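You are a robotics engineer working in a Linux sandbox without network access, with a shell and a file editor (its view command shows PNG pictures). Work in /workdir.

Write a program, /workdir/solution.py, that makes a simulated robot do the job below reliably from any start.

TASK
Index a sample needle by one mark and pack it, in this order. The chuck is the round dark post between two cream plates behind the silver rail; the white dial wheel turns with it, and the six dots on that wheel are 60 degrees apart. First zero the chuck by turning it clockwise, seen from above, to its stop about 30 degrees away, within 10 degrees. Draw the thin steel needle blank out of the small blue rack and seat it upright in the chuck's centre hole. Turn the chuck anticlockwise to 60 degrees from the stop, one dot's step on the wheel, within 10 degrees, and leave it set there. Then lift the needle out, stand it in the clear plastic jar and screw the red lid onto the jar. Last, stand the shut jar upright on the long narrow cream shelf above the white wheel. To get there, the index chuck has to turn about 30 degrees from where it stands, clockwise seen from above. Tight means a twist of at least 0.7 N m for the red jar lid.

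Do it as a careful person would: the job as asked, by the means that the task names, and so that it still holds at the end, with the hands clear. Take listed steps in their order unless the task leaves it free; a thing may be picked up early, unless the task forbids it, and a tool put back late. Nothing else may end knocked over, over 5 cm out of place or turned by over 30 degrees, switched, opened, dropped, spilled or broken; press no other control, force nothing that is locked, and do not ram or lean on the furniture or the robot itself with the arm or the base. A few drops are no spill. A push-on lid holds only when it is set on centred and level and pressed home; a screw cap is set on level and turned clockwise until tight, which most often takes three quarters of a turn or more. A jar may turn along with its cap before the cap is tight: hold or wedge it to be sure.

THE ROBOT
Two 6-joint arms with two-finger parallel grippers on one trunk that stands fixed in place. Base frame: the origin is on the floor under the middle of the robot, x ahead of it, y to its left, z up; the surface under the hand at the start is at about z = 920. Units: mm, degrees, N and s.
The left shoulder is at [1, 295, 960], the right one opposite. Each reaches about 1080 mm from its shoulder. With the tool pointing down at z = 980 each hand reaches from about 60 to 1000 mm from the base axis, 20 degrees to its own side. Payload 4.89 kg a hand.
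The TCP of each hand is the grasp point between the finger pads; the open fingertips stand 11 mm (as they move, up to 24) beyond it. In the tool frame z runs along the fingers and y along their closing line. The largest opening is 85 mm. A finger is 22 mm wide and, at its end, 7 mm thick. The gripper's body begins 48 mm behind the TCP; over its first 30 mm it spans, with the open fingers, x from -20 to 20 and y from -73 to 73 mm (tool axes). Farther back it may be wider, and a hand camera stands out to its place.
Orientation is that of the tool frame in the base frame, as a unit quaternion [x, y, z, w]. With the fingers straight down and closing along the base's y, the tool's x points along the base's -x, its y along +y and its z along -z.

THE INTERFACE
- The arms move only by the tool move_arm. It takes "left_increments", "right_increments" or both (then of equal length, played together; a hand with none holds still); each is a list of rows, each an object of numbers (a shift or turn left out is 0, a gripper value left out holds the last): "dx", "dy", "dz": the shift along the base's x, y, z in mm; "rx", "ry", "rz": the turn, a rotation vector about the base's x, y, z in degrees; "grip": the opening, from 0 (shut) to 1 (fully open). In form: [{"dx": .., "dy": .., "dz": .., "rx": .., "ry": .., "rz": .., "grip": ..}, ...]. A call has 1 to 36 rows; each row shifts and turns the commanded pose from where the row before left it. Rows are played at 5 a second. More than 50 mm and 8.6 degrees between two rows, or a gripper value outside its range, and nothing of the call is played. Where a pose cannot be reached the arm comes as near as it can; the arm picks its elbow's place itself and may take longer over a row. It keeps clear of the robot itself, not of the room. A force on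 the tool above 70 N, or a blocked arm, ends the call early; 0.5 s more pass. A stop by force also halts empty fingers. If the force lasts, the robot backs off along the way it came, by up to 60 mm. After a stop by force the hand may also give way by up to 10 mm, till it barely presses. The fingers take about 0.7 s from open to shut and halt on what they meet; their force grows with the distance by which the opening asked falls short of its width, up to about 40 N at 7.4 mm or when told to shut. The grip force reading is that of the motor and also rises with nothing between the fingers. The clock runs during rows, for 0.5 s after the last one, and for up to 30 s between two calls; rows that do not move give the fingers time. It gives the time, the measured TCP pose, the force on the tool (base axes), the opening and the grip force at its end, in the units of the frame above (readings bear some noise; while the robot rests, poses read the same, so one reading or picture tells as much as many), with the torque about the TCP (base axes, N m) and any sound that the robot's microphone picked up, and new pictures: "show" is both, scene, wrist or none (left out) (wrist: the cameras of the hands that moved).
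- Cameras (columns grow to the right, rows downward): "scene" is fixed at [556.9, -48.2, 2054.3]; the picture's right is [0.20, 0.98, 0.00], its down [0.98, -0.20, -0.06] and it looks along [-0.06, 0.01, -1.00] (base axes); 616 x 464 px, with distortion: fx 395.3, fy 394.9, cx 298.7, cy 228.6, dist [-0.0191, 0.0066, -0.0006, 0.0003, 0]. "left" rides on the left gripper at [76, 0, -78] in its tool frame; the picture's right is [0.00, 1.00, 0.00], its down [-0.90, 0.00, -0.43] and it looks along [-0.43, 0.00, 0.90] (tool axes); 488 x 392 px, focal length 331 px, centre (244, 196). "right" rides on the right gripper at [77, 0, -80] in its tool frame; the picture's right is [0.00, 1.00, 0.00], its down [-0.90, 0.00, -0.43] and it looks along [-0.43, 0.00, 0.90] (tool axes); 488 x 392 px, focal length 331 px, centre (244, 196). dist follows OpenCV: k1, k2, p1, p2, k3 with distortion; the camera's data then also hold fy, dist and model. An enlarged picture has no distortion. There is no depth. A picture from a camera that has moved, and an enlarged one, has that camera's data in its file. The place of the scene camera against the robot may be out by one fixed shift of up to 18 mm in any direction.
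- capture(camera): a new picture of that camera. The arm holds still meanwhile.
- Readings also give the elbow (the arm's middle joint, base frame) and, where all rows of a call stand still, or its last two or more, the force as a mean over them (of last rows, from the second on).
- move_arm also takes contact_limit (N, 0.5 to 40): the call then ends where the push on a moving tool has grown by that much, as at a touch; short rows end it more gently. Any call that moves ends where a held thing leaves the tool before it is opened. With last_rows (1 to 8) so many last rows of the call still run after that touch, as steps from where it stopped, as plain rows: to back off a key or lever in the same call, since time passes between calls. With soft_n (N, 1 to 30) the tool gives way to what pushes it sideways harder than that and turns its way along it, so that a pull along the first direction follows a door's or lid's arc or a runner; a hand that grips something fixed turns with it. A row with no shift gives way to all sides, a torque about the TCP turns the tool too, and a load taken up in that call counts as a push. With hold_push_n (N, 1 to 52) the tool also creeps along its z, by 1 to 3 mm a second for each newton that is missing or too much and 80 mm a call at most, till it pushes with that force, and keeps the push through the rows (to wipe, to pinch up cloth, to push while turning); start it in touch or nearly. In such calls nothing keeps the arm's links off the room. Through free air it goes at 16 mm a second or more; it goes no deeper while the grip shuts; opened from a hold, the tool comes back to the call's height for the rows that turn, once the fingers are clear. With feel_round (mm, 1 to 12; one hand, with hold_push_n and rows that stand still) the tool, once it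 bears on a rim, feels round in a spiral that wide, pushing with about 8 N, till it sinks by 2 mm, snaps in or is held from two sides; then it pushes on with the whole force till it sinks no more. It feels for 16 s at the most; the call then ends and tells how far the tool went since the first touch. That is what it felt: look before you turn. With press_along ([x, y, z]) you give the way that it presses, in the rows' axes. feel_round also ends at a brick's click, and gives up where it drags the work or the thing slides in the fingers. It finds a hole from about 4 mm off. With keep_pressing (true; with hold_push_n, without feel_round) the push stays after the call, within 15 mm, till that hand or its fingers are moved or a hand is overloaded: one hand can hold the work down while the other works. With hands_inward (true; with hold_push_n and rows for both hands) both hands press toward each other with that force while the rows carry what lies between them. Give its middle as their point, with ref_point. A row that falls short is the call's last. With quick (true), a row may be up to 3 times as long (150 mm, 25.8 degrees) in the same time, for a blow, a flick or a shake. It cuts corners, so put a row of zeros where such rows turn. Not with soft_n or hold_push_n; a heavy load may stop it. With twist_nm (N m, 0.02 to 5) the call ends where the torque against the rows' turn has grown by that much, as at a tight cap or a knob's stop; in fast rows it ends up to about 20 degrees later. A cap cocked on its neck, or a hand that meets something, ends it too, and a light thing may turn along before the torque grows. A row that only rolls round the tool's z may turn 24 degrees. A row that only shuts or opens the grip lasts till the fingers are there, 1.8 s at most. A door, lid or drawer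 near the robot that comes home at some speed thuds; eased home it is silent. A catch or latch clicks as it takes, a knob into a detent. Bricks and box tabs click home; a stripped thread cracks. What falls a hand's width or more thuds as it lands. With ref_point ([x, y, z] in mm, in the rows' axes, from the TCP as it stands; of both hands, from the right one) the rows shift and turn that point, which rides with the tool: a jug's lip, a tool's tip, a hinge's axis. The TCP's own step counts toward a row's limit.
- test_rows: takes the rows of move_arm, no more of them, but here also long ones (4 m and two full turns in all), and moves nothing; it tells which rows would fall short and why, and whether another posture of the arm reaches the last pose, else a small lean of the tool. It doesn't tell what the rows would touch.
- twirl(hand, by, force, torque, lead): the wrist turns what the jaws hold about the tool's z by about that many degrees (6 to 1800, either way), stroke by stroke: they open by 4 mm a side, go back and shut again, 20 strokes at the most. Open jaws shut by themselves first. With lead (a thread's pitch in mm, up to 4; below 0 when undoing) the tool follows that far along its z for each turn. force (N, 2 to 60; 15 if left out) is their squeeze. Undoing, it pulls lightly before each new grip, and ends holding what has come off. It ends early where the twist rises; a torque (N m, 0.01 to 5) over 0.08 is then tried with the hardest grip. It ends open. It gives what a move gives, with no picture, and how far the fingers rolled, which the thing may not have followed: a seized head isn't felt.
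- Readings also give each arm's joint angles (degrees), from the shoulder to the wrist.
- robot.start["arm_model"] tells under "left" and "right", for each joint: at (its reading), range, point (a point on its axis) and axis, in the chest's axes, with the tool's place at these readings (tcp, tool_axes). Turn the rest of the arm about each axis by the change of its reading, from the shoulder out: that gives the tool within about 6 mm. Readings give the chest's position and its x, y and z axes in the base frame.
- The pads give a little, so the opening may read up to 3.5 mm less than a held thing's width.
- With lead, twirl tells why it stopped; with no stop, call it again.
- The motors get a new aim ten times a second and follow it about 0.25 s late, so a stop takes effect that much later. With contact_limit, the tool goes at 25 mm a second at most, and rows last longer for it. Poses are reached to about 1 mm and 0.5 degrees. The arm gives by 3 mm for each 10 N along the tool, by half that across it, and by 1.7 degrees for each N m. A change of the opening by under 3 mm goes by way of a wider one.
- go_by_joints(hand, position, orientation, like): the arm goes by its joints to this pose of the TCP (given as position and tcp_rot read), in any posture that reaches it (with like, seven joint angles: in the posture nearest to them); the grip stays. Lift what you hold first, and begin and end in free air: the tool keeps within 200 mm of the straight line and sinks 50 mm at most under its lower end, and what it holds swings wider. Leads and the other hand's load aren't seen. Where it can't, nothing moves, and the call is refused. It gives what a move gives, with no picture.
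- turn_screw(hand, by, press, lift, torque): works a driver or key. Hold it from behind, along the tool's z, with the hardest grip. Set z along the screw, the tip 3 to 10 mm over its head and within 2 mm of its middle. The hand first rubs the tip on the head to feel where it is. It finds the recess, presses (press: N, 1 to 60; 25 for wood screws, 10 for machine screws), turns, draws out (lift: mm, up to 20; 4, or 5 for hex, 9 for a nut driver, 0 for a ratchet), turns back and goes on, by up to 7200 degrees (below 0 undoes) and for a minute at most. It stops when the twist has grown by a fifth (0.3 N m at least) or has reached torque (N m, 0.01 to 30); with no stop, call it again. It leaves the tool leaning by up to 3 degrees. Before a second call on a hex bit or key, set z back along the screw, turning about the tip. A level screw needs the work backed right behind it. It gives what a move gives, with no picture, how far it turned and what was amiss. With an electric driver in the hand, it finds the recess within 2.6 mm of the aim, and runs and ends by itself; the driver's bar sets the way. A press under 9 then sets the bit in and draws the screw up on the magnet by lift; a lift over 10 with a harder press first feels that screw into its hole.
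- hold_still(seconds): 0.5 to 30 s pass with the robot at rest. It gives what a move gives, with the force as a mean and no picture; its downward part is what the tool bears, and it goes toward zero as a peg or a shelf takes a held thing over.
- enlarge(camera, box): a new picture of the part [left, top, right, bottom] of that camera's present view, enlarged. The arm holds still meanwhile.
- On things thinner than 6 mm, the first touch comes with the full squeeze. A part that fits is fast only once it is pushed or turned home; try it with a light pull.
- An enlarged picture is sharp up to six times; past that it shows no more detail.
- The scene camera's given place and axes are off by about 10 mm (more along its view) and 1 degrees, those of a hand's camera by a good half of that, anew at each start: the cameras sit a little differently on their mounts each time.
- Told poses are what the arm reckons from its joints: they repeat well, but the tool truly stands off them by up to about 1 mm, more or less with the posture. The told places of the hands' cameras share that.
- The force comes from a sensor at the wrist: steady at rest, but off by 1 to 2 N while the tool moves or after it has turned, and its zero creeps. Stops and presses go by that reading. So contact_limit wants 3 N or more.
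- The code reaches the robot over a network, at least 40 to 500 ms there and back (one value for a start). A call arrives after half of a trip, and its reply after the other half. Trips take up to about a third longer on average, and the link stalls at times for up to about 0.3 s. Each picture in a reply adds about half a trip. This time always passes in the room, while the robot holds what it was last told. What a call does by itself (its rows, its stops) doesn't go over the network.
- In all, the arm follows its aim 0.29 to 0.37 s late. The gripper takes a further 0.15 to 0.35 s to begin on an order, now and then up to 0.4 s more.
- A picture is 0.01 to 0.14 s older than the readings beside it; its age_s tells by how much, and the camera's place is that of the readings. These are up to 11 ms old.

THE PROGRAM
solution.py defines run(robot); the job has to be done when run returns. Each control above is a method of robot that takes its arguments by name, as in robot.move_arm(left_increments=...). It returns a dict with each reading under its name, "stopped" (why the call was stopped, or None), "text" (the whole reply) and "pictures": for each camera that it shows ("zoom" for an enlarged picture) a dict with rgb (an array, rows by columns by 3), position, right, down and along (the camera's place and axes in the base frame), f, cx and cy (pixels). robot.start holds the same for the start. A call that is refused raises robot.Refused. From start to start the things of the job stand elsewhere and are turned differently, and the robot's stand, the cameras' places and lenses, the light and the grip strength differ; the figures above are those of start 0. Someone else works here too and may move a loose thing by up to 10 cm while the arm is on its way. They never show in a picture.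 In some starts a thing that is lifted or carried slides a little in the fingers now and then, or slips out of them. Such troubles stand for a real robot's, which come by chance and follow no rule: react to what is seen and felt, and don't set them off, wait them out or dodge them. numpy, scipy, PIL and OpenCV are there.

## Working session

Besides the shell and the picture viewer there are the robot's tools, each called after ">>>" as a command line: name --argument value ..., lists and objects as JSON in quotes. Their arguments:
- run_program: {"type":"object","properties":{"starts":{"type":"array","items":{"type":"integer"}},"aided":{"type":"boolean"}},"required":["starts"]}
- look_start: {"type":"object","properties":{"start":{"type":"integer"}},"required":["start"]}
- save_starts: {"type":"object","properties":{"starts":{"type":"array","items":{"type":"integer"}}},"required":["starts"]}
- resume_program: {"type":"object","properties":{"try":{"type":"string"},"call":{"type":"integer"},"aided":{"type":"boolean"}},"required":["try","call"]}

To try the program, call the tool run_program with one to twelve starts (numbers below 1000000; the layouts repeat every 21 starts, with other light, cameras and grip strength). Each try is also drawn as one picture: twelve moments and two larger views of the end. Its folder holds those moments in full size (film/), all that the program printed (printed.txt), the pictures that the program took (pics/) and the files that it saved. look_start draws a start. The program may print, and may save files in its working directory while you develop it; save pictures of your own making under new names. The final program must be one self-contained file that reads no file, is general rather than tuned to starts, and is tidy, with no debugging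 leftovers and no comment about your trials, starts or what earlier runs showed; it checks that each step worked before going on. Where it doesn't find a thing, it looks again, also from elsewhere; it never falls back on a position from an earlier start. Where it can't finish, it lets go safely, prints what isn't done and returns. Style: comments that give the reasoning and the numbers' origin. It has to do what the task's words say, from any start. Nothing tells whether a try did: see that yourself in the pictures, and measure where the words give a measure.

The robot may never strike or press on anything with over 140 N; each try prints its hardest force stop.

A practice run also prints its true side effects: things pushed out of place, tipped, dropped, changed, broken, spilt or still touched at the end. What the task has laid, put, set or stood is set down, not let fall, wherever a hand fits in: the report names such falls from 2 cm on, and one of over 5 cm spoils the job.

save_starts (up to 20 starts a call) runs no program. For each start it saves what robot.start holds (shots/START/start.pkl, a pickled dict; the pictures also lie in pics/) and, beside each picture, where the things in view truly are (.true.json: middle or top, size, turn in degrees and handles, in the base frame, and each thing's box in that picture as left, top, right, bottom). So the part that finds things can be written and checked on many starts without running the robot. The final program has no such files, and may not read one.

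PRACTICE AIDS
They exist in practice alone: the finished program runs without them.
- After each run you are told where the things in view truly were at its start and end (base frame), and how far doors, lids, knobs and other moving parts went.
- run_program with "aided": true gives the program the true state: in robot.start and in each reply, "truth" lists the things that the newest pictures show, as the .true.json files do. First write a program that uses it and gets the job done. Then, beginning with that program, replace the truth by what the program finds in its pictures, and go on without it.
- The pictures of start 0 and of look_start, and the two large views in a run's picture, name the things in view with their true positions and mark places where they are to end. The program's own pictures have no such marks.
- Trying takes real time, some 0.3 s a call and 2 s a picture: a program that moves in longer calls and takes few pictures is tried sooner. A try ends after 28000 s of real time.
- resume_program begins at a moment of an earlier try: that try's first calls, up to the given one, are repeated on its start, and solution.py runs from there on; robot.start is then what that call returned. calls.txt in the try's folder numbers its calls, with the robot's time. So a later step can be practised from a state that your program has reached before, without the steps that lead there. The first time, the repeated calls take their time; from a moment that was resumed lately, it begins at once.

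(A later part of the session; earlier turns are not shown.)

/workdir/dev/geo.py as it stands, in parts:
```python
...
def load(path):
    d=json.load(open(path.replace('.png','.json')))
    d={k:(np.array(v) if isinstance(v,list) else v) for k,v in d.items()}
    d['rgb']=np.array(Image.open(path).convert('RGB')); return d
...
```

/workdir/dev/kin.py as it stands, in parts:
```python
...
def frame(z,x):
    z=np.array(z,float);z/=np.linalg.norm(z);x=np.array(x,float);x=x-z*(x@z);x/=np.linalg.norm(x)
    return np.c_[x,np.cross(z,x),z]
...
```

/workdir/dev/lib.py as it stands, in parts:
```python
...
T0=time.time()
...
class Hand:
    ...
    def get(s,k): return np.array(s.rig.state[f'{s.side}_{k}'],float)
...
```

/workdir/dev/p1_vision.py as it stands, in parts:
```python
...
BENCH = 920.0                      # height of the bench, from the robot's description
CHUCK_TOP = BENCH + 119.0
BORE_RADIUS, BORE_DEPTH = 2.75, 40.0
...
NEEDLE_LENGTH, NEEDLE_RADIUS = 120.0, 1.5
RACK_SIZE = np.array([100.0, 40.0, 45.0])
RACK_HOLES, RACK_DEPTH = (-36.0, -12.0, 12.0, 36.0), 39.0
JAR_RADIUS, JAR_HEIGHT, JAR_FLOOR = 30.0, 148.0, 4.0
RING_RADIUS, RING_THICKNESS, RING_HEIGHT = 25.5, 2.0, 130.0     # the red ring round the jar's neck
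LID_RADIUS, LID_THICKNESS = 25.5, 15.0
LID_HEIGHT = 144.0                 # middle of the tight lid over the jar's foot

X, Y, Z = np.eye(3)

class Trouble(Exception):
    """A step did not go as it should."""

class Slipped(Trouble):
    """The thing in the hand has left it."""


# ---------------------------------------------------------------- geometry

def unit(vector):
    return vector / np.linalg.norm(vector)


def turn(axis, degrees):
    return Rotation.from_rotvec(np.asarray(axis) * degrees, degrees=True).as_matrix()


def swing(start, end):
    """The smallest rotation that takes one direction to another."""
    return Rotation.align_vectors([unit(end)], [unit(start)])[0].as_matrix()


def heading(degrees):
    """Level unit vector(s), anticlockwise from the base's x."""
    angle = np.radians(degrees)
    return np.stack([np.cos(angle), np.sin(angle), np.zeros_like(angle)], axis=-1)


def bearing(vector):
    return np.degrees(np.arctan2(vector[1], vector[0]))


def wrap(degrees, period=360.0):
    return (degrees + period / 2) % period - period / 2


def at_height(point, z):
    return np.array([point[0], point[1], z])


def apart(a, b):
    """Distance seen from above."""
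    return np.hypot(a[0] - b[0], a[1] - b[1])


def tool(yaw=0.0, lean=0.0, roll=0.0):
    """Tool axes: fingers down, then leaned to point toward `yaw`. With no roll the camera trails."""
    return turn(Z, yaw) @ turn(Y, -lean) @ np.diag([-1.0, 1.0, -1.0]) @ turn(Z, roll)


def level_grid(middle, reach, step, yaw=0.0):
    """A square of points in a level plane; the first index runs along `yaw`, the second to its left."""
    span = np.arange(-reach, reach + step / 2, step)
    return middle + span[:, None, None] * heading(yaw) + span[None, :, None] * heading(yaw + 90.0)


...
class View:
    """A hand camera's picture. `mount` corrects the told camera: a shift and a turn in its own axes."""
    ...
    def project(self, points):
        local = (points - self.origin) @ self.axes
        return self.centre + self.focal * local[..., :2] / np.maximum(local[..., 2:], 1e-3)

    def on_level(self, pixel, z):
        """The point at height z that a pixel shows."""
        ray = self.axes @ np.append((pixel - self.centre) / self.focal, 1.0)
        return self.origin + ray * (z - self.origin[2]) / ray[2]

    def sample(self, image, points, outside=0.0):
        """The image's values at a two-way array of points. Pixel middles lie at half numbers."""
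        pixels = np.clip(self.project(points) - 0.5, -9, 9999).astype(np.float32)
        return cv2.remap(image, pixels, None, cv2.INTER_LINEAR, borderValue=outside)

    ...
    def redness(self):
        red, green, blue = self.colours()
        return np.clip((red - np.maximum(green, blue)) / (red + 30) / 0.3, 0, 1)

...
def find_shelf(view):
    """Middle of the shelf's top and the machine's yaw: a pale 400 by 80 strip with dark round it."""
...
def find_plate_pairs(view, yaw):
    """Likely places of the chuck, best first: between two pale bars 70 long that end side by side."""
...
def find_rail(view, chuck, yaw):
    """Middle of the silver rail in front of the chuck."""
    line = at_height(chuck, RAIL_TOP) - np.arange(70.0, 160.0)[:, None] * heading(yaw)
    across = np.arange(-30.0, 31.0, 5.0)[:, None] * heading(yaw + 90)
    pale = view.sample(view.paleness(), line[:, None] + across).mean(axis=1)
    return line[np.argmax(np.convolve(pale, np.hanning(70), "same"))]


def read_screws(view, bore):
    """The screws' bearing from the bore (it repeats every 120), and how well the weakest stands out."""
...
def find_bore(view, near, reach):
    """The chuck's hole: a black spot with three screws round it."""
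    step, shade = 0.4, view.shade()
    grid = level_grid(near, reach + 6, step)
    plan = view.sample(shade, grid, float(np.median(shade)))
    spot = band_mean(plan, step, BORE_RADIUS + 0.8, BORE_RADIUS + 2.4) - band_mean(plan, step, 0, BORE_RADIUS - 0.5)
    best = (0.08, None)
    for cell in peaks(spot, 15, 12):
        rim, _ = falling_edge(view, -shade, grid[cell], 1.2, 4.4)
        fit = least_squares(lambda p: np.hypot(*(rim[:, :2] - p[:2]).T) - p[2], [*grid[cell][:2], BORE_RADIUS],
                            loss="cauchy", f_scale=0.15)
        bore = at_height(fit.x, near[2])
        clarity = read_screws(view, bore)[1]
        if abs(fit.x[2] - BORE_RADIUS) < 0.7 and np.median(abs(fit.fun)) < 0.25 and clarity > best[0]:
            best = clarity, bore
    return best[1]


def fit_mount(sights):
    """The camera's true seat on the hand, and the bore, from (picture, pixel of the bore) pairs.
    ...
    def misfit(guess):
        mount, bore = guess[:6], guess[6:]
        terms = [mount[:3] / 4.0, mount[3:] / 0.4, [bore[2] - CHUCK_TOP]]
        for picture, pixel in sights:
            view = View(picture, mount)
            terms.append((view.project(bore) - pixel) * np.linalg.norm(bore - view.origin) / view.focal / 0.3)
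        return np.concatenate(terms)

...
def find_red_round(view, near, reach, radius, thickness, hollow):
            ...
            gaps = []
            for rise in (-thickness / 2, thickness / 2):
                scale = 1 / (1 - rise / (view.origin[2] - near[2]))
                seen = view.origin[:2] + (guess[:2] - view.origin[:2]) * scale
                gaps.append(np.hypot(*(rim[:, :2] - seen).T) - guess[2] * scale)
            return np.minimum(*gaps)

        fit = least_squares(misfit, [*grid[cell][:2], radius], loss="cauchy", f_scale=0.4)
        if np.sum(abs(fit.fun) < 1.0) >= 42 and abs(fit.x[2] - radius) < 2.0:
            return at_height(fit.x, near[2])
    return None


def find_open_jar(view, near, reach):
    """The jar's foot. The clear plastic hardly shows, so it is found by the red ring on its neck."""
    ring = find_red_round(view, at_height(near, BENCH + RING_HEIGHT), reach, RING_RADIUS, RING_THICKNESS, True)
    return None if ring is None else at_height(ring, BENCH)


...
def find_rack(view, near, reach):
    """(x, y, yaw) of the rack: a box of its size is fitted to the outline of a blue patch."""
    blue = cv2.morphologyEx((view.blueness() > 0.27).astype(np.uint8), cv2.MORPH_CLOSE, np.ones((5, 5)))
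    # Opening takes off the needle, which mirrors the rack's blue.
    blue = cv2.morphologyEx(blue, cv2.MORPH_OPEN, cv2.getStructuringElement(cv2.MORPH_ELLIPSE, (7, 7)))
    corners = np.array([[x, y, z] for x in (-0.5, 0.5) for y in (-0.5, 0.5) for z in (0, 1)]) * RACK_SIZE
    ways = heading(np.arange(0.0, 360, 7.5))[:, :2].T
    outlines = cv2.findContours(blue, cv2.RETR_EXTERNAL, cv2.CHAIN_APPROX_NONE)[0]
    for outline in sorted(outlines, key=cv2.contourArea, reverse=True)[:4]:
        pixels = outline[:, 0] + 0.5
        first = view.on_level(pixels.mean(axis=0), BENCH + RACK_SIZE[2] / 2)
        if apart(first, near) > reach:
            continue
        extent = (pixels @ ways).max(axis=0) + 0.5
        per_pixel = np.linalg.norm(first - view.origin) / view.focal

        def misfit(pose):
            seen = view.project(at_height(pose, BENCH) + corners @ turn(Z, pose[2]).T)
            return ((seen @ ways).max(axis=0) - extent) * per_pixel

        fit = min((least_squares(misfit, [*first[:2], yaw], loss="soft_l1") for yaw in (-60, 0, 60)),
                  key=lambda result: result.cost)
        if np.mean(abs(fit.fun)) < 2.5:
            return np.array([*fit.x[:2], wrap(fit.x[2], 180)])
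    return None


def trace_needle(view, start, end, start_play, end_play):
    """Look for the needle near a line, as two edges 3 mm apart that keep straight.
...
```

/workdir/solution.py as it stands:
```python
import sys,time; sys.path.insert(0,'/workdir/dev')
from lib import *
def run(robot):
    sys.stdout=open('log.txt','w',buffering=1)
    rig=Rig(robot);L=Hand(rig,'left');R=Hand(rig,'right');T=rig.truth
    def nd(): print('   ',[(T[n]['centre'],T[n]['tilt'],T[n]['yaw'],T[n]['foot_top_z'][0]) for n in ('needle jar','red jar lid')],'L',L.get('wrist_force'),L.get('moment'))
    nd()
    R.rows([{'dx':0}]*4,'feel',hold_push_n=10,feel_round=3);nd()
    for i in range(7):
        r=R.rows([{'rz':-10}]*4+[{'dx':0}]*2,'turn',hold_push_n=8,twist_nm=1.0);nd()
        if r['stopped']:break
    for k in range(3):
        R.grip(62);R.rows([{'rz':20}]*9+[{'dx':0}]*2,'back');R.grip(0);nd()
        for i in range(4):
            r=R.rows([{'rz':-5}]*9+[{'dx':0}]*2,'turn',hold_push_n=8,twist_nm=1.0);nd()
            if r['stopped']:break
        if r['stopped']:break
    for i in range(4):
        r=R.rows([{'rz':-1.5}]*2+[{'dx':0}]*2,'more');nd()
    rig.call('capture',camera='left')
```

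```bash
cd /workdir/dev && grep -h -i "stop\|touch\|left the" ../runs/00[5-8]*/{log,printed}.txt 2>/dev/null | sed 's/.*q\[[^]]*\]//' | cut -c1-330 | sort | uniq | head -20; sed 's/q\[[^]]*\]//' ../runs/008_start4/log.txt | cut -c1-260 | grep -v "^    " | head -24; grep turn ../runs/006_start12/printed.txt | cut -c1-200; head -5 ../runs/006_start12/calls.txt
```

```text
  {'stops so far': '1, the hardest at 82 N'}
 stopped in row 10 (right hand): the force on the tool changed by as much as was asked; the commanded pose now lies on the row's line, as far along as the tool got 
 stopped in row 13 (right hand): the force on the tool changed by as much as was asked; the commanded pose now lies on the row's line, as far along as the tool got 
 stopped in row 18 (right hand): the torque grew by the amount asked; the commanded pose is now the measured one {'heard': 'click', 'stopped in row 18 (right hand)': 'the torque grew by the amount asked; the commanded pose is now the measured one'}
 stopped in row 3 (right hand): the force on the tool changed by as much as was asked; the commanded pose now lies on the row's line, as far along as the tool got {'stops so far': '1, the hardest at 82 N'}
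 stopped in row 3 (right hand): the torque grew by the amount asked; the commanded pose is now the measured one 
 stopped in row 4 (right hand): it sank and bears again, or is held from two sides; the commanded pose is now the measured one {'the right tool went since the first touch': [1.6, 1.0, -8.2]}
 stopped in row 4 (right hand): the force on the tool changed by as much as was asked; the commanded pose now lies on the row's line, as far along as the tool got {'stopped in row 4 (right hand)': "the force on the tool changed by as much as was asked; the commanded pose now lies on the row's line, as far along as the tool got"}
 stopped in row 5 (right hand): the force on the tool passed its limit at 82 N (the readings are from after the stop); the commanded pose is now the measured one {'stops so far': '1, the hardest at 82 N'}
 stopped in row 6 (right hand): the torque grew by the amount asked; the commanded pose is now the measured one {'heard': 'click', 'stopped in row 6 (right hand)': 'the torque grew by the amount asked; the commanded pose is now the measured one'}
 the jaws are shut, and hold nothing {'stops so far': '1, the hardest at 82 N', 'fingers rolled': 0.0, 'strokes': 0}
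[109] 60.9 r feel p[ 431.3  -10.1 1084.5] F[ 0.3 -0.5  0.9] M[ 0.02  0.07 -0.01] o50.8 g32.9  stopped in row 4 (right hand): it sank and bears again, or is held from two sides; the commanded pose is now the measured one {'the right tool went since the first to
[114] 62.7 r turn p[ 431.1  -10.  1083.9] F[-0.9 -0.7  8.7] M[-0.12  0.1   0.03] o50.8 g32.5   
[120] 64.6 r turn p[ 431.3  -10.2 1083.4] F[-0.5  0.   7.9] M[-0.24  0.14  0.01] o50.8 g32.8   
[125] 66.4 r turn p[ 431.3  -10.4 1082.9] F[-1.   1.1  7. ] M[-0.41  0.08 -0.03] o50.8 g32.6   
[131] 68.2 r turn p[ 431.2  -10.4 1082.4] F[0.3 0.9 8.4] M[-0.51  0.27 -0.08] o50.8 g33.1   
[137] 70.1 r turn p[ 431.1  -10.3 1082.1] F[-2.1  0.8  7. ] M[-0.67  0.35 -0.07] o50.8 g32.5   
[142] 71.9 r turn p[ 431.1  -10.3 1081.6] F[-0.6  2.1  6.5] M[-0.58  0.16 -0.11] o50.8 g33.0   
[145] 73.2 r turn p[ 431.3  -10.2 1081.4] F[-1.3  1.7  8.9] M[-0.55  0.37  0.81] o50.8 g33.1   {'right hand out of reach, approached as far as the arm can': 'row 3 (row 3: joint 6 at its end (1 is at the shoulder); short by 0.0 mm and 8.0 degrees)'}
[150] 75.5 r grip62 p[ 431.1  -10.5 1081.6] F[ 1.9  3.7 -2.7] M[-0.55  0.16 -0.15] o61.6 g0.1   
[157] 78.3 r back p[ 431.4   -9.8 1077.2] F[ 0.9  1.2 -0.7] M[-0.19  0.11 -0.05] o61.6 g0.1   
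[160] 79.9 r grip0 p[ 431.5  -10.  1077.4] F[ 1.2  0.6 -1. ] M[-0.14  0.1  -0.06] o50.8 g33.0   
[164] 81.1 r turn p[ 432.2   -9.3 1077.4] F[ 2.4  3.7 -0.7] M[-0.2   0.02 -0.99] o50.4 g31.4  stopped in row 3 (right hand): the torque grew by the amount asked; the commanded pose is now the measured one 
[168] 82.5 r more p[ 432.1   -9.6 1077.4] F[ 2.5  2.8 -1.1] M[-0.21  0.01 -0.34] o50.4 g31.4   
[172] 84.0 r more p[ 431.8  -10.2 1077.4] F[ 2.4  2.3 -1.1] M[-0.27  0.07  0.45] o50.4 g32.0   
[175] 85.4 r more p[ 432.   -10.2 1077.4] F[ 1.   1.  -0.9] M[-0.21  0.06  1.  ] o49.9 g31.5   
[179] 86.9 r more p[ 432.1  -10.2 1077.4] F[ 0.9  1.1 -1.2] M[-0.22 -0.03  1.08] o49.9 g30.3   
22.2 r turn p[ 685.1 -125.4 1047.3] F[-2.5  0.4 -0.8] M[ 0.   -0.28 -0.1 ] o58.0 g35.7 q[ 24.  37.   0.  56.  79. 119. 118.] stopped in row 18 (right hand): the torque grew by the amount asked; the co
76.3 r turn p[ 681.  -125.  1048.3] F[ 0.4 -0.5  0.3] M[ 0.02  0.14 -0.02] o57.6 g35.9 q[ 25.  28.   0.  74. 103. 122.  89.]  
90.5 r turn p[ 681.7 -126.4 1048.3] F[0.3 0.  0.7] M[ 0.06  0.23 -0.07] o58.0 g36.2 q[ 25.  28.   0.  74. 103. 122.  89.]  
1 2.2 s go_by_joints
2 5.7 s go_by_joints
3 8.5 s move_arm
4 10.9 s move_arm
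5 11.1 s enlarge
```

```bash
cd /workdir/dev && python3 - <<'E'
s=open('p1_vision.py').read()
s=s.replace("""        if np.sum(abs(fit.fun) < 1.0) >= 42 and abs(fit.x[2] - radius) < 2.0:
""","""        # Blur spreads the red outward by up to three pixels.
        if np.sum(abs(fit.fun) < 1.0) >= 42 and -1.5 < fit.x[2] - radius < 1.0 + 3 * view.pixel_size(grid[cell]):
""")
s=s.replace("""    def sample(self""","""    def pixel_size(self, point):
        return np.linalg.norm(point - self.origin) / self.focal

    def sample(self""")
s=s.replace("* np.linalg.norm(bore - view.origin) / view.focal / 0.3","* view.pixel_size(bore) / 0.3")
s=s.replace("""        per_pixel = np.linalg.norm(first - view.origin) / view.focal
""","").replace("* per_pixel","* view.pixel_size(first)")
s+='''

def find_tip(view, pinch, tip):
    """Pixel of the held needle's lower end, seen against the plain rail. It is expected near `tip`."""
    way = unit(tip - pinch)
    start, end, clarity = trace_needle(view, pinch + 25 * way, tip - 15 * way, 2.0, 4.0)
    if clarity < NEEDLE_CLARITY:
        return None
    across = unit(np.cross(end - start, start - view.origin))
    line = end + np.arange(-15.0, 55.0, 0.2)[:, None] * unit(end - start)
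    shade = view.sample(view.shade(), line[:, None] + np.array([-3.5, -0.3, 0.3, 3.5])[:, None] * across, np.nan)
    darker = np.nan_to_num(np.exp(shade) @ [1, -1, -1, 1])
    return view.project(line[np.argmax(np.cumsum(darker - np.percentile(darker, 90) / 2))])
'''
s=s.replace("X, Y, Z = np.eye(3)","NEEDLE_CLARITY = 0.16              # trace_needle gives a needle 0.3 or more, and bare surfaces under 0.1\n\nX, Y, Z = np.eye(3)")
open('p1_vision.py','w').write(s)
E
cat > p2_hand.py <<'E'


# ---------------------------------------------------------------- the hands

class Link:
    """The robot and its newest readings."""

    def __init__(self, robot):
        self.robot, self.readings = robot, robot.start

    def call(self, control, **arguments):
        try:
            reply = getattr(self.robot, control)(**arguments)
        except self.robot.Refused as refusal:
            raise Trouble(f"the robot refused {control}: {refusal}") from None
        if "left_position" in reply:
            self.readings = reply
        return reply


class Hand:
    def __init__(self, link, side):
        self.link, self.side = link, side
        self.mount = np.zeros(6)
        self.load = None           # width of the thing that the hand carries
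        self.picked_at = None      # the pose at which it was picked up
        picture = link.robot.start["pictures"][side]
        self.camera = dict(picture, position=self.to_tool(picture["position"]),
                           **{name: picture[name] @ self.axes for name in ("right", "down", "along")})

    def read(self, name):
        return np.array(self.link.readings[f"{self.side}_{name}"], float)

    @property
    def position(self):
        return self.read("position")

    @property
    def axes(self):
        return Rotation.from_quat(self.read("tcp_rot")).as_matrix()

    def to_tool(self, point):
        return (point - self.position) @ self.axes

    def to_base(self, point):
        return self.position + self.axes @ point

    def play(self, rows, opening=None, **options):
        """Play rows of shift and turn, then one at rest for the arm's lag. True if they were stopped."""
        rows = [dict(zip(("dx", "dy", "dz", "rx", "ry", "rz"), map(float, row))) for row in [*rows, [0]]]
        if opening is not None:
            rows[0]["grip"] = opening / FULL_OPENING
        reply = self.link.call("move_arm", **{f"{self.side}_increments": rows}, **options)
        if self.load is not None and not self.spans(self.load):
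            self.load = None
            raise Trouble(f"what the {self.side} hand held has slipped out")
        return reply["stopped"] is not None

    def steps_to(self, position, axes, pace):
        shift = position - self.position
        spin = Rotation.from_matrix(axes @ self.axes.T).as_rotvec(degrees=True)
        count = min(int(max(np.linalg.norm(shift) / pace, np.linalg.norm(spin) / 7.5)) + 1, 35)
        return [np.append(shift, spin) / count] * count

    def go(self, position, axes=None, pace=35.0, **options):
        """Move straight to a pose, by `pace` mm a row, and make sure of being there."""
        axes = self.axes if axes is None else axes
        if self.play(self.steps_to(position, axes, pace), **options):
            raise Trouble(f"the {self.side} hand met something on its way")
        if np.linalg.norm(position - self.position) > 5 or angle_of(axes @ self.axes.T) > 3:
            raise Trouble(f"the {self.side} hand can't reach {position.round()}")

    def settle(self, position):
        """Take out what is left of the arm's half millimetre of play."""
        for _ in range(3):
            if apart(position, self.position) > 0.2:
                self.go(position)

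    def feel(self, shift, pace=2.0, force=4.0):
        """Move until something is touched; True if so. At 2 mm a row the arm's lag adds 10 N at most."""
        return self.play(self.steps_to(self.position + shift, self.axes, pace), contact_limit=force)

    def twist(self, degrees, pace, **options):
        """Turn about the vertical, by `pace` degrees a row. True if that was stopped."""
        count = int(abs(degrees) / pace) + 1
        rows = [[0, 0, 0, 0, 0, degrees / count]] * count
        return any(self.play(rows[first:first + 35], **options) for first in range(0, count, 35))

    def rise(self, height=TRAVEL):
        if self.position[2] < height - 3:
            self.go(at_height(self.position, height))

    def back_off(self, distance):
        self.go(self.to_base(-distance * Z), pace=20.0)

    def spans(self, width):
        """Whether the fingers are shut on a thing so wide. The pads give by up to 3.5 mm."""
        return max(width - 5.0, 1.2) < self.read("opening") < width + 2.5

    def grip(self, width, name):
        self.play([[0], [0]], opening=0.0)
        if not self.spans(width):
            self.release(min(width + 14, FULL_OPENING))
            raise Trouble(f"the {self.side} hand missed the {name}")

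    def pick(self, width, name):
        self.grip(width, name)
        self.load, self.picked_at = width, (self.position, self.axes)

    def release(self, opening):
        self.load = None
        self.play([[0], [0]], opening=opening)

    def look(self):
        return View(self.link.call("capture", camera=self.side)["pictures"][self.side], self.mount)

    def close_up(self, point, size):
        """An enlarged picture, about `size` mm high, round a point."""
        view = View(dict(self.camera, position=self.to_base(self.camera["position"]),
                         **{name: self.axes @ self.camera[name] for name in ("right", "down", "along")}), self.mount)
        half = view.centre * min(size / view.pixel_size(point) / 2 / view.centre[1], 1.0)
        middle = np.clip(view.project(point), half, 2 * view.centre - half)
        box = [int(round(edge)) for edge in (*(middle - half), *(middle + half))]
        return View(self.link.call("enlarge", camera=self.side, box=box)["pictures"]["zoom"], self.mount)

    def take_posture(self, joints):
        """Go to these joint angles; the pose that they give is worked out from the arm's model."""
        start = self.link.robot.start
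        model = start["arm_model"][self.side]
        position, axes = np.array(model["tcp"]), np.transpose(model["tool_axes"])
        for angle, at, point, axis in reversed(list(zip(joints, model["at"], model["point"], model["axis"]))):
            bend = turn(axis, angle - at)
            position, axes = point + bend @ (position - point), bend @ axes
        chest = np.transpose(start["chest axes"])
        self.link.call("go_by_joints", hand=self.side, like=list(joints),
                       position=(start["chest position"] + chest @ position).tolist(),
                       orientation=Rotation.from_matrix(chest @ axes).as_quat().tolist())
E
cat > p3_job.py <<'E'


# ---------------------------------------------------------------- the job

class Job:
    def __init__(self, robot):
        link = Link(robot)
        self.left, self.right = Hand(link, "left"), Hand(link, "right")
        self.left_rest = None
        self.chuck = self.shelf = self.rail = self.machine_yaw = None
        self.screws_at_start = self.screws_at_stop = None
        self.seen = {}             # for each finder, where it last found its thing
        self.needle_in_chuck = False
        self.pinch = self.tip = None     # two points on the held needle's axis, in the tool frame

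    # ---- looking

    def park_left(self):
        """Fold the left arm aside, with its wrist turned over so that the hand can later lie level."""
        for joints in LEFT_POSTURES:
            self.left.take_posture(joints)
        self.left_rest = self.left.position, self.left.axes

    def find_machine(self):
        """Find shelf, chuck and rail. The bore, seen from several sides, also calibrates the camera."""
        hand = self.right
        for stand in MACHINE_LOOKOUTS:
            hand.go(np.array(stand), tool(0, 28), opening=FULL_OPENING)
            overview = hand.look()
            shelf = find_shelf(overview)
            if shelf is None:
                continue
            for near in find_plate_pairs(overview, shelf[1]):
                view = hand.close_up(near, 110)
                bore = find_bore(view, near, 35)
                if bore is not None:
                    self.calibrate(view, bore, shelf[1])
                    overview = View(overview.picture, hand.mount)
                    self.shelf, self.machine_yaw = find_shelf(overview) or shelf
                    self.rail = find_rail(hand.look(), self.chuck, self.machine_yaw)
                    return
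        raise Trouble("the chuck and the shelf are not to be seen")

    def calibrate(self, view, bore, machine_yaw):
        hand = self.right
        sights = [(view.picture, view.project(bore))]
        # The hand keeps to the chuck's left, away from the tall stack of pallets on its right.
        for yaw, lean, offset in ((35, 0, (0, 30, 170)), (-90, 30, (0, 75, 130)), (-90, 0, (0, 10, 95)),
                                  (0, 0, (0, 8, 110))):
            hand.go(bore + turn(Z, machine_yaw) @ offset, tool(machine_yaw + yaw, lean), opening=CHUCK_OPENING)
            view = hand.close_up(bore, 80)
            found = find_bore(view, bore, 25)
            if found is not None:
                sights.append((view.picture, view.project(found)))
                hand.mount, bore, _ = fit_mount(sights)
        if len(sights) < 4 or fit_mount(sights)[2] > 1.5:
            hand.mount = np.zeros(6)
            raise Trouble("the views of the chuck don't agree")
        self.chuck = bore

    def search(self, finder, name):
        """Look over the bench from high up, from one place after another."""
        self.right.rise()
        for stand in BENCH_LOOKOUTS:
            self.right.go(np.array(stand), tool())
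            found = finder(self.right.look(), stand + 40 * X, 330)
            if found is not None:
                return found
        raise Trouble(f"the {name} is not to be seen")

    def hover_over(self, finder, name):
        """Follow a loose thing at travelling height until it is seen right under the hand."""
        self.right.rise()
        near = self.seen.pop(finder, None)
        for _ in range(5):
            if near is None:
                near = self.search(finder, name)
            self.right.go(at_height(near, TRAVEL), tool())
            found = finder(self.right.look(), near, 140)
            if found is not None and apart(found, near) < 12:
                self.seen[finder] = found
                return found
            near = found
        raise Trouble(f"the {name} is not where it was seen")

    def confirm(self, finder, name, height, play=5.0):
        """Measure a thing again from where the hand is now; it must not have moved."""
        near = self.seen[finder]
        found = finder(self.right.close_up(at_height(near, height), 90), near, 15)
        if found is None or apart(found, near) > play:
            raise Trouble(f"the {name} has moved")
        self.seen[finder] = found
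        return found

    # ---- the chuck

    def chuck_pose(self, yaw, back):
        """The fingertips on the chuck's top 9 mm, or `back` from there.

        Leaning by 32 degrees takes the palm off the seated needle. The fingers close along the gap
        between the plates, which leaves them room for yaws from -98 to -60.
        """
        axes = tool(self.machine_yaw + yaw, 32)
        return at_height(self.chuck, CHUCK_TOP - 10) - axes @ [4, 0, 20 + back], axes

    def read_chuck(self, yaw):
        """The bearing of the chuck's screws, seen on the way to a grip at this yaw."""
        self.right.go(*self.chuck_pose(yaw, 110), opening=CHUCK_OPENING)
        view = self.right.close_up(self.chuck, 70)
        middles = level_grid(self.chuck, 1.2, 0.6).reshape(-1, 3)
        screws, clarity = max((read_screws(view, middle) for middle in middles), key=lambda reading: reading[1])
        if clarity < SCREW_CLARITY:
            raise Trouble("the screws on the chuck can't be read")
        return screws

    def stroke(self, yaw, degrees):
        """Grip the chuck, turn it and let go. True if it came against a stop."""
        hand = self.right
        hand.go(*self.chuck_pose(yaw, 25), pace=20.0)
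        hand.go(*self.chuck_pose(yaw, 0), pace=4.0, contact_limit=6)
        hand.grip(2 * CHUCK_RADIUS, "chuck")
        # The chuck runs free at 0.1 N m.
        stopped = hand.twist(degrees, 2.0, ref_point=(self.chuck - hand.position).tolist(), twist_nm=0.5)
        hand.release(CHUCK_OPENING)
        hand.back_off(25)
        return stopped

    def zero_chuck(self):
        before = self.read_chuck(-60)
        if self.screws_at_start is None:
            self.screws_at_start = before
        for _ in range(3):
            stopped = self.stroke(-60, -38)
            after = self.read_chuck(-90)
            # It is at the stop if it was halted where the stop should be, or if it will go no farther.
            if stopped and (abs(wrap(after - self.screws_at_start + 30, 120)) < 4 or abs(wrap(after - before, 120)) < 3):
                self.screws_at_stop = after
                return
            before = after
        raise Trouble("the chuck did not come to its stop")

    def index_chuck(self):
        """Turn by 60 degrees, in strokes of about 30, reading the screws after each."""
        self.right.rise(TRAVEL - 25)
        self.right.go(*self.chuck_pose(-94, 150), opening=CHUCK_OPENING)
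        for _ in range(6):
            missing = 20 - wrap(self.read_chuck(-94) - self.screws_at_stop - 40, 120)
            if abs(missing) <= 3:
                return
            self.stroke(-94 if missing > 0 else -62, missing / np.ceil(abs(missing) / 34))
        raise Trouble("the chuck does not come to its mark")

    # ---- the needle

    def sight_needle(self, holes, yaws):
        """The hole that the needle stands in and its upward direction, from two views at right angles."""
        middle = np.mean(holes, axis=0)
        planes, clarities = [], []
        for yaw in yaws:
            self.right.go(middle + 145 * Z, tool(yaw), opening=NEEDLE_OPENING)
            view = self.right.close_up(middle + 45 * Z, 70 + apart(holes[0], holes[-1]) * 0.8)
            traces = [trace_needle(view, hole + 4 * Z, hole + 68 * Z, 4.0, 10.0) for hole in holes]
            planes.append([(low, unit(np.cross(high - low, low - view.origin))) for low, high, _ in traces])
            clarities.append([clarity for _, _, clarity in traces])
        best = np.min(clarities, axis=0).argmax()
        if np.min(clarities, axis=0)[best] < NEEDLE_CLARITY:
            return None
        (first, first_normal), (second, second_normal) = planes[0][best], planes[1][best]
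        mouth = np.linalg.solve([first_normal, second_normal, Z],
                                [first @ first_normal, second @ second_normal, middle[2]])
        way = unit(np.cross(first_normal, second_normal))
        return mouth, way * np.sign(way[2])

    def draw_needle(self, mouth, way, depth):
        """Pinch the standing needle's top and draw it out along its own line."""
        hand = self.right
        top = mouth + (NEEDLE_LENGTH - depth) * way
        axes = swing(hand.axes[:, 2], -way) @ hand.axes
        hand.go(top + (FINGERTIP + 6) * way, axes, pace=15.0)
        view = hand.close_up(mouth + 45 * way, 55)
        if trace_needle(view, mouth + 4 * way, mouth + 68 * way, 3.0, 3.0)[2] < NEEDLE_CLARITY:
            raise Trouble("the needle has moved")
        hand.go(top + (FINGERTIP - NEEDLE_HOLD) * way, axes, pace=4.0, contact_limit=4)
        hand.pick(2 * NEEDLE_RADIUS, "needle")
        # The pads centre the needle on their closing line, the tool's y.
        self.pinch, self.tip = (hand.to_tool(top - down * way) * [1, 0, 1] for down in (NEEDLE_HOLD / 2, NEEDLE_LENGTH))
        hand.go(hand.position + (depth + 6) * way, pace=5.0, contact_limit=10)
        self.needle_in_chuck = False

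    def take_needle_from_rack(self):
        rack = self.hover_over(find_rack, "rack")
        holes = [at_height(rack, BENCH + RACK_SIZE[2]) + along * heading(rack[2]) for along in RACK_HOLES]
        # Seen slantwise across the row, the needle lines up with its own hole only.
        yaws = [wrap(rack[2], 90) - 45, wrap(rack[2], 90) + 45]
        jar = find_open_jar(self.right.look(), rack, 140)
        if jar is not None:
            # The grip is made at the second yaw: the one at which the fingers spread past the jar.
            yaws.sort(key=lambda yaw: abs(heading(yaw) @ unit(jar - min(holes, key=lambda hole: apart(hole, jar)))))
        needle = self.sight_needle(holes, yaws)
        if needle is None:
            raise Trouble("the needle is not to be seen in the rack")
        self.draw_needle(*needle, RACK_DEPTH)

    def take_needle_from_chuck(self):
        self.right.rise(TRAVEL - 25)
        needle = self.sight_needle([at_height(self.chuck, CHUCK_TOP)], [self.machine_yaw - 95, self.machine_yaw - 15])
        if needle is None:
            raise Trouble("the needle is not to be seen in the chuck")
        self.draw_needle(*needle, BORE_DEPTH)

    def sight_tip(self):
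        """The camera's place and its line of sight to the held needle's end, in the tool frame."""
        hand = self.right
        hand.rise()
        # From this height the camera sees the end in front of a spot 54 mm beyond it.
        hand.go(at_height(self.rail, TRAVEL) - 54 * heading(self.machine_yaw), tool(self.machine_yaw))
        view = hand.close_up(hand.to_base(self.tip - 15 * Z), 65)
        pixel = find_tip(view, hand.to_base(self.pinch), hand.to_base(self.tip))
        if pixel is None:
            raise Trouble("the needle is not to be seen in the hand")
        # What shows is the end's rim on the camera's side, one radius off the axis.
        return hand.to_tool(view.origin) - NEEDLE_RADIUS * X, (view.on_level(pixel, BENCH) - view.origin) @ hand.axes

    def aim_needle(self, point):
        """The pose at which the held needle hangs plumb with its end at a point."""
        axes = tool(self.machine_yaw)
        axes = swing(axes @ (self.tip - self.pinch), -Z) @ axes
        return point - axes @ self.tip, axes

    def seat_needle(self):
        hand = self.right
        self.take_needle_from_rack()
        eye, sight = self.sight_tip()
        hand.go(at_height(self.chuck, TRAVEL))
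        bore = at_height(self.chuck, CHUCK_TOP)
        for attempt in range(3):
            self.tip = eye + sight * (self.tip[2] - eye[2]) / sight[2]
            # The bore leaves 1 mm all round. Measured by the same camera as the end, their errors cancel.
            hand.go(*self.aim_needle(bore + 18 * Z), pace=15.0)
            found = find_bore(hand.close_up(bore, 60), bore, 4)
            bore = bore if found is None else found
            hand.settle(self.aim_needle(bore + 18 * Z)[0])
            touched = hand.feel(-(18 + BORE_DEPTH + 8) * Z)
            sunk = CHUCK_TOP - hand.to_base(self.tip)[2]
            if touched and sunk > BORE_DEPTH - 12:
                break
            # It has landed beside the bore. That touch tells how far the needle truly stands out.
            self.tip = self.tip - np.clip(sunk, -18, 6) * Z
            hand.go(hand.position + (max(sunk, 0) + 8) * Z, pace=8.0)
        else:
            raise Trouble("the needle does not go into the chuck")
        hand.release(NEEDLE_OPENING)
        self.needle_in_chuck = True
        hand.go(hand.position + 45 * Z, pace=15.0)
        if trace_needle(hand.close_up(bore + 45 * Z, 70), bore + 4 * Z, bore + 68 * Z, 3.0, 9.0)[2] < NEEDLE_CLARITY:
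            raise Trouble("the needle is not to be seen in the chuck")

    def stand_needle_in_jar(self):
        hand = self.right
        if hand.load is None:
            self.take_needle_from_chuck()
        jar = self.hover_over(find_open_jar, "jar")
        rim = BENCH + JAR_HEIGHT
        for height in (rim + self.tip[2] - 15, rim + FINGERTIP + 25):
            hand.go(at_height(jar, height), pace=12.0)
            jar = self.confirm(find_open_jar, "jar", BENCH + RING_HEIGHT)
        # The shut fingers just fit the neck down to 30 mm, and then have room to open by 3 mm.
        hand.settle(at_height(jar, hand.position[2]))
        if hand.feel(at_height(jar, rim + FINGERTIP - 29) - hand.position):
            if hand.to_base(self.tip)[2] > BENCH + JAR_FLOOR + 15:
                raise Trouble("the needle does not go down into the jar")
            hand.go(hand.position + 1.5 * Z)
        hand.release(2 * NEEDLE_RADIUS + 3.6)
        hand.go(at_height(jar, rim + 70), pace=8.0)
        self.confirm(find_open_jar, "jar", BENCH + RING_HEIGHT)

    # ---- the jar and its lid

    def make_room(self, jar, lid, rack):
        """Shift the jar, if need be, so that the right hand fits round the lid and the left reaches the jar."""
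        def gaps(spot):
            off_rack = abs(turn(Z, -rack[2]) @ (spot - rack))[:2] - RACK_SIZE[:2] / 2
            return np.array([apart(spot, lid) - LID_RADIUS, np.linalg.norm(np.maximum(off_rack, 0))]) - JAR_RADIUS

        def suits(spot, margin):
            # The hand stands out 50 mm beyond the lid. The left wrist can't fold closer in than 460 mm.
            return np.all(gaps(spot) > np.array([58, 15]) + margin) and apart(spot, LEFT_SHOULDER) > 460 + margin

        def open_way(spot):
            return all(np.all(gaps(point) > np.minimum(gaps(jar) - 1, 8)) for point in np.linspace(jar, spot, 20))

        if suits(jar, 0):
            return
        # The bench is free from 95 to 230 mm in front of the rail's middle.
        spots = [spot for spot in level_grid(jar, 250, 10).reshape(-1, 3)
                 if 105 < (self.rail - spot) @ heading(self.machine_yaw) < 270 and suits(spot, 10)]
        spot = next(filter(open_way, sorted(spots, key=lambda spot: apart(spot, jar))), None)
        if spot is None:
            raise Trouble("there is no room to work on the jar")
        hand = self.right
        jar = self.hover_over(find_open_jar, "jar")
        hand.go(jar + (JAR_HEIGHT + 50) * Z, opening=FULL_OPENING)
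        jar = self.confirm(find_open_jar, "jar", BENCH + RING_HEIGHT)
        hand.go(jar + (JAR_HEIGHT - 38) * Z, pace=12.0)
        hand.pick(2 * JAR_RADIUS, "jar")
        hand.go(hand.position + 6 * Z)
        hand.go(at_height(spot, hand.position[2]), pace=10.0)
        hand.feel(-10 * Z)
        hand.release(FULL_OPENING)
        self.seen[find_open_jar] = spot

    def take_lid(self):
        hand = self.right
        jar = self.hover_over(find_open_jar, "jar")
        lid = self.hover_over(find_lid, "lid")
        self.make_room(jar, lid, self.seen[find_rack])
        hand.rise()
        # This yaw keeps the camera, which stands out 105 mm, at least 60 degrees away from the jar.
        axes = tool(bearing(self.seen[find_open_jar] - lid) / 3)
        hand.go(at_height(lid, TRAVEL - 60), axes, opening=LID_OPENING)
        for height in (65, 25):
            lid = self.confirm(find_lid, "lid", BENCH)
            hand.go(lid + height * Z, **({"pace": 5.0, "contact_limit": 8} if height < 50 else {}))
        hand.pick(2 * LID_RADIUS, "lid")
        hand.rise(TRAVEL - 60)

    def hold_jar(self):
        """The left hand takes the jar by its body while the right one's camera looks past the lid at it."""
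        right, left = self.right, self.left
        near = self.seen[find_open_jar]
        right.go(at_height(near, TRAVEL - 60) + 50 * X, tool())
        jar = self.confirm(find_open_jar, "jar", BENCH + RING_HEIGHT)
        # Nearly level, camera on top. At this height the hand's underside clears the rack, and 10 mm
        # short of the jar's axis its camera clears the other hand's fingers.
        axes = tool(bearing(jar - LEFT_SHOULDER) - 8, 83, 180)
        left.go(jar + 240 * Z - 90 * axes[:, 2], axes, opening=FULL_OPENING)
        left.go(jar + 96 * Z - 70 * axes[:, 2])
        jar = self.confirm(find_open_jar, "jar", BENCH + RING_HEIGHT)
        left.go(jar + 96 * Z - 10 * axes[:, 2], pace=12.0)
        left.grip(2 * JAR_RADIUS, "jar")

    def wind_wrist(self, angle):
        """Roll the right hand until its last joint stands at this angle; it has 175 degrees each way."""
        self.right.twist(self.right.read("joint angles")[6] - angle, 8.0)

    def screw_down(self):
        """Turn the lid clockwise until it seats, with a new grip whenever the wrist runs out."""
        hand, turned = self.right, 0.0
        while turned < 900:
            room = 160 - hand.read("joint angles")[6]
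            if room < 10:
                self.regrip_lid()
                continue
            # The first half turn is free. After it the pace is so slow that the arm's lag adds 0.7 N m at most.
            degrees, pace = (min(room, 180), 6.0) if turned == 0 else (min(room, 68), 2.0)
            if hand.twist(-degrees, pace, hold_push_n=8, twist_nm=0.35):
                return
            turned += degrees
        raise Trouble("the lid's thread does not take")

    def regrip_lid(self):
        hand = self.right
        place = hand.position
        hand.release(2 * LID_RADIUS + 9)
        hand.go(place)
        self.wind_wrist(-165)
        hand.grip(2 * LID_RADIUS, "lid")

    def tighten(self):
        """Twist the seated lid on, a degree (0.25 N m) at a time, and give the twist that it bore."""
        hand = self.right
        twists = []
        for _ in range(12):
            hand.twist(-1.0, 2.0)
            twists.append(hand.read("moment")[2])
            if twists[-1] > 0.95 or len(twists) > 3 and 0.75 < twists[-1] < twists[-3] + 0.03:
                break
        place = hand.position
        hand.release(2 * LID_RADIUS + 9)
        hand.go(place + 45 * Z, pace=15.0)
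        return max(twists) - hand.read("moment")[2]

    def shut_jar(self):
        hand = self.right
        self.take_lid()
        self.hold_jar()
        self.wind_wrist(-165)
        hand.go(at_height(self.seen[find_open_jar], BENCH + JAR_HEIGHT + 75) - 50 * hand.axes[:, 0])
        jar = self.confirm(find_open_jar, "jar", BENCH + RING_HEIGHT)
        on_rim = jar + (JAR_HEIGHT + 25) * Z
        hand.go(on_rim + 45 * Z)
        hand.go(on_rim + 12 * Z, pace=15.0)
        hand.settle(on_rim + 12 * Z)
        if not hand.feel(-28 * Z, force=5.0):
            raise Trouble("the lid does not meet the jar")
        # Centred, the lid sinks 8 mm over the neck before its thread bears.
        if hand.position[2] > on_rim[2] - 5:
            hand.play([[0]] * 3, hold_push_n=10, feel_round=3)
        if hand.position[2] > on_rim[2] - 5:
            raise Trouble("the lid does not go over the jar's neck")
        self.screw_down()
        twist = self.tighten()
        self.seen[find_shut_jar] = jar
        self.free_left()
        if twist < 0.75:
            raise Trouble(f"the lid took only {twist:.2f} N m")

    def free_left(self):
        left = self.left
        self.right.rise()
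        self.wind_wrist(self.right.read("joint angles")[0])
        left.release(FULL_OPENING)
        left.back_off(70)
        left.go(at_height(left.position, BENCH + 250))
        left.go(*self.left_rest)

    def shelve_jar(self):
        """The shelf is out of reach with the fingers straight down, so the hand leans by 45 degrees."""
        hand = self.right
        jar = self.hover_over(find_shut_jar, "shut jar")
        axes = tool(bearing(jar - RIGHT_SHOULDER) / 2, 45)
        hold = jar + 110 * Z
        hand.go(hold - 70 * axes[:, 2] + 70 * Z, axes, opening=FULL_OPENING)
        hand.go(hold - 70 * axes[:, 2])
        self.expect_lid(jar, "the shut jar has moved")
        hand.go(hold, pace=15.0)
        hand.pick(2 * JAR_RADIUS, "shut jar")
        over_shelf = self.shelf + (110 + 20) * Z
        hand.go(at_height(hold, over_shelf[2]), pace=25.0)
        hand.go(over_shelf, tool(self.machine_yaw, 45), pace=25.0)
        if not hand.feel(-28 * Z):
            raise Trouble("the jar does not meet the shelf")
        hand.release(FULL_OPENING)
        hand.back_off(110)
        self.expect_lid(self.shelf, "the jar does not stand on the shelf")
        hand.go(np.array(BENCH_LOOKOUTS[0]), tool())

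    def expect_lid(self, jar, complaint):
        """Make sure that the lid shows where it would on a jar that stands upright at this place."""
        view = self.right.look()
        across = unit(np.cross(Z, jar - view.origin))
        offsets = np.array([[-20.0, 0.0, 20.0, -34.0, 34.0]])
        red = view.sample(view.redness(), jar + LID_HEIGHT * Z + offsets[..., None] * across)[0]
        if red[:3].min() < 0.3 or red[3:].max() > 0.6:
            raise Trouble(complaint)


def run(robot):
    job = Job(robot)
    steps = [("clearing the left arm", job.park_left),
             ("finding the chuck and the shelf", job.find_machine),
             ("zeroing the chuck", job.zero_chuck),
             ("seating the needle in the chuck", job.seat_needle),
             ("indexing the chuck", job.index_chuck),
             ("standing the needle in the jar", job.stand_needle_in_jar),
             ("screwing the lid on", job.shut_jar),
             ("standing the jar on the shelf", job.shelve_jar)]
    for number, (name, step) in enumerate(steps):
        try:
            step()
        except Trouble as trouble:
            print(f"Stopped: {trouble}. Not done:", "; ".join(name for name, _ in steps[number:]))
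            return
E
python3 - <<'E'
s=open('/workdir/dev/p1_vision.py').read()
s=s.replace('''class Slipped(Trouble):
    """The thing in the hand has left it."""


''','')
s=s.replace("X, Y, Z = np.eye(3)","""SCREW_CLARITY = 0.08               # read_screws gives the true screws about 0.2 or more

# The robot, from its description, and the places that it works from.
LEFT_SHOULDER, RIGHT_SHOULDER = np.array([0.0, 295.0, 960.0]), np.array([0.0, -295.0, 960.0])
FULL_OPENING, CHUCK_OPENING, LID_OPENING, NEEDLE_OPENING = 85.0, 68.0, 72.0, 24.0
FINGERTIP = 24.0                   # how far the shut fingertips stand beyond the TCP
NEEDLE_HOLD = 11.0                 # the jar is deeper than the needle is long, so only its top is pinched
TRAVEL = BENCH + 310.0             # at this height of the TCP a held needle clears the jar by 29 mm
LEFT_POSTURES = ((-45, -30, 0, 100, 20, 10, 0), (-45, -40, 0, 125, -10, -90, 0))
MACHINE_LOOKOUTS = ((590.0, -50.0, 1280.0), (640.0, -80.0, 1300.0), (520.0, 0.0, 1280.0), (520.0, -150.0, 1300.0))
BENCH_LOOKOUTS = ((370.0, 0.0, 1310.0), (370.0, -180.0, 1310.0), (370.0, 170.0, 1310.0), (450.0, -60.0, 1270.0))

X, Y, Z = np.eye(3)""").replace("under 0.1\n\nSCREW","under 0.1\nSCREW")
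s=s.replace("best = (0.08, None)","best = (SCREW_CLARITY, None)").replace("CHUCK_TOP = BENCH + 119.0","CHUCK_TOP, CHUCK_RADIUS = BENCH + 119.0, 29.3")
s=s.replace('''def heading(''','''def angle_of(rotation):
    return np.degrees(Rotation.from_matrix(rotation).magnitude())


def heading(''')
open('/workdir/dev/p1_vision.py','w').write(s)
E
cat > p9_shim.py <<'E'


# ==== DEV SHIM
import time as _time, traceback as _tb
_run = run
def run(robot):
    np.set_printoptions(precision=1, suppress=True, linewidth=250)
    log = open('log.txt', 'w', buffering=1); T0 = _time.time(); n = [0]; last = {}
    def P(*a): print(*a, file=log)
    def short(v):
        if isinstance(v, (tuple, list)): return '(' + ' '.join(short(x) for x in v) + ')'
        if isinstance(v, (float, np.floating)): return f'{v:.2f}'
        return ' '.join(str(v).split())
    class Proxy:
        start = robot.start; Refused = robot.Refused
        def __getattr__(s, name):
            def f(**k):
                n[0] += 1
                who = '>'.join(x.name for x in _tb.extract_stack() if x.name in Job.__dict__ or x.name in ('feel', 'twist', 'grip', 'release', 'settle'))
                who = '>'.join(who.split('>')[-2:])
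                r = getattr(robot, name)(**k)
                side = 'left' if 'left_increments' in k or k.get('hand') == 'left' else 'right'
                if name in ('capture', 'enlarge'): P(n[0], who, name)
                elif side + '_position' in r:
                    g = lambda q: short(np.array(r[side + '_' + q]))
                    extra = {a: b for a, b in r.items() if a in ('heard',) or 'went' in a or 'reach' in a or 'left the' in a}
                    P(n[0], f"{r['t']}s", who, side[0], g('position'), 'F' + g('wrist_force'), 'Mz', r[side + '_moment'][2], 'o' + g('opening'), 'j6', round(r[side + '_joint angles'][6]), (r['stopped'] or '').split(';')[0][:110], extra or '')
                for t in r.get('truth') or []:
                    if t['name'] in ('needle blank', 'needle jar', 'red jar lid', 'blue needle rack', 'index chuck'):
                        v = (t['centre'], t.get('tilt'), t.get('now'))
                        if last.get(t['name']) != v: P('      TRUE', t['name'], *v, t.get('yaw'))
                        last[t['name']] = v
                return r
            return f
    def spy(name):
        f = globals()[name]
        def g(*a, **k):
            t = _time.process_time(); r = f(*a, **k); t = _time.process_time() - t
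            P('   ', name, short(r), f'[{t:.1f}s]' if t > .5 else ''); return r
        globals()[name] = g
    for name in list(globals()):
        if name.startswith(('find_', 'trace_', 'fit_')) and name != 'find_red_round': spy(name)
    def spym(name):
        f = getattr(Job, name)
        def g(*a, **k):
            r = f(*a, **k); P('   =', name, short(r)); return r
        setattr(Job, name, g)
    for name in ('read_chuck', 'sight_needle', 'tighten', 'sight_tip'):
        if hasattr(Job, name): spym(name)
    def init(s, *a): Exception.__init__(s, *a); P('!!! TROUBLE', *a)
    Trouble.__init__ = init
    try: _run(Proxy())
    finally: P('real', round(_time.time() - T0))
E
cat > mk.sh <<'E'
#!/bin/bash
cd /workdir/dev; cat p1_vision.py p2_hand.py p3_job.py > full.py
if [ "$1" = final ]; then cp full.py ../solution.py; else cat full.py p9_shim.py $1 > ../solution.py; fi
python3 -c "import ast;ast.parse(open('/workdir/solution.py').read())"; python3 -m pyflakes full.py 2>/dev/null; wc -l full.py
E
chmod +x mk.sh; ./mk.sh; cat > tv3.py <<'E'
from full import *
import geo
np.set_printoptions(precision=1,suppress=True,linewidth=200)
v=View(geo.load('/workdir/runs/006_start12/pics/032_zoom.png'),np.array([.8,-1.6,.34,-.08,.46,-.31]))
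p=find_tip(v,np.array([560,46,1110-19.]),np.array([560,46,1002.]));print(p,v.on_level(p,1002))
v=View(geo.load('/workdir/runs/006_start12/pics/036_right.png'));print(find_rail(v,np.array([685,-133,1039.]),0))
E
python3 tv3.py
```

```text
977 full.py
[224.7 173.6] [ 557.4   45.5 1002. ]
[ 598. -133.  965.]
```

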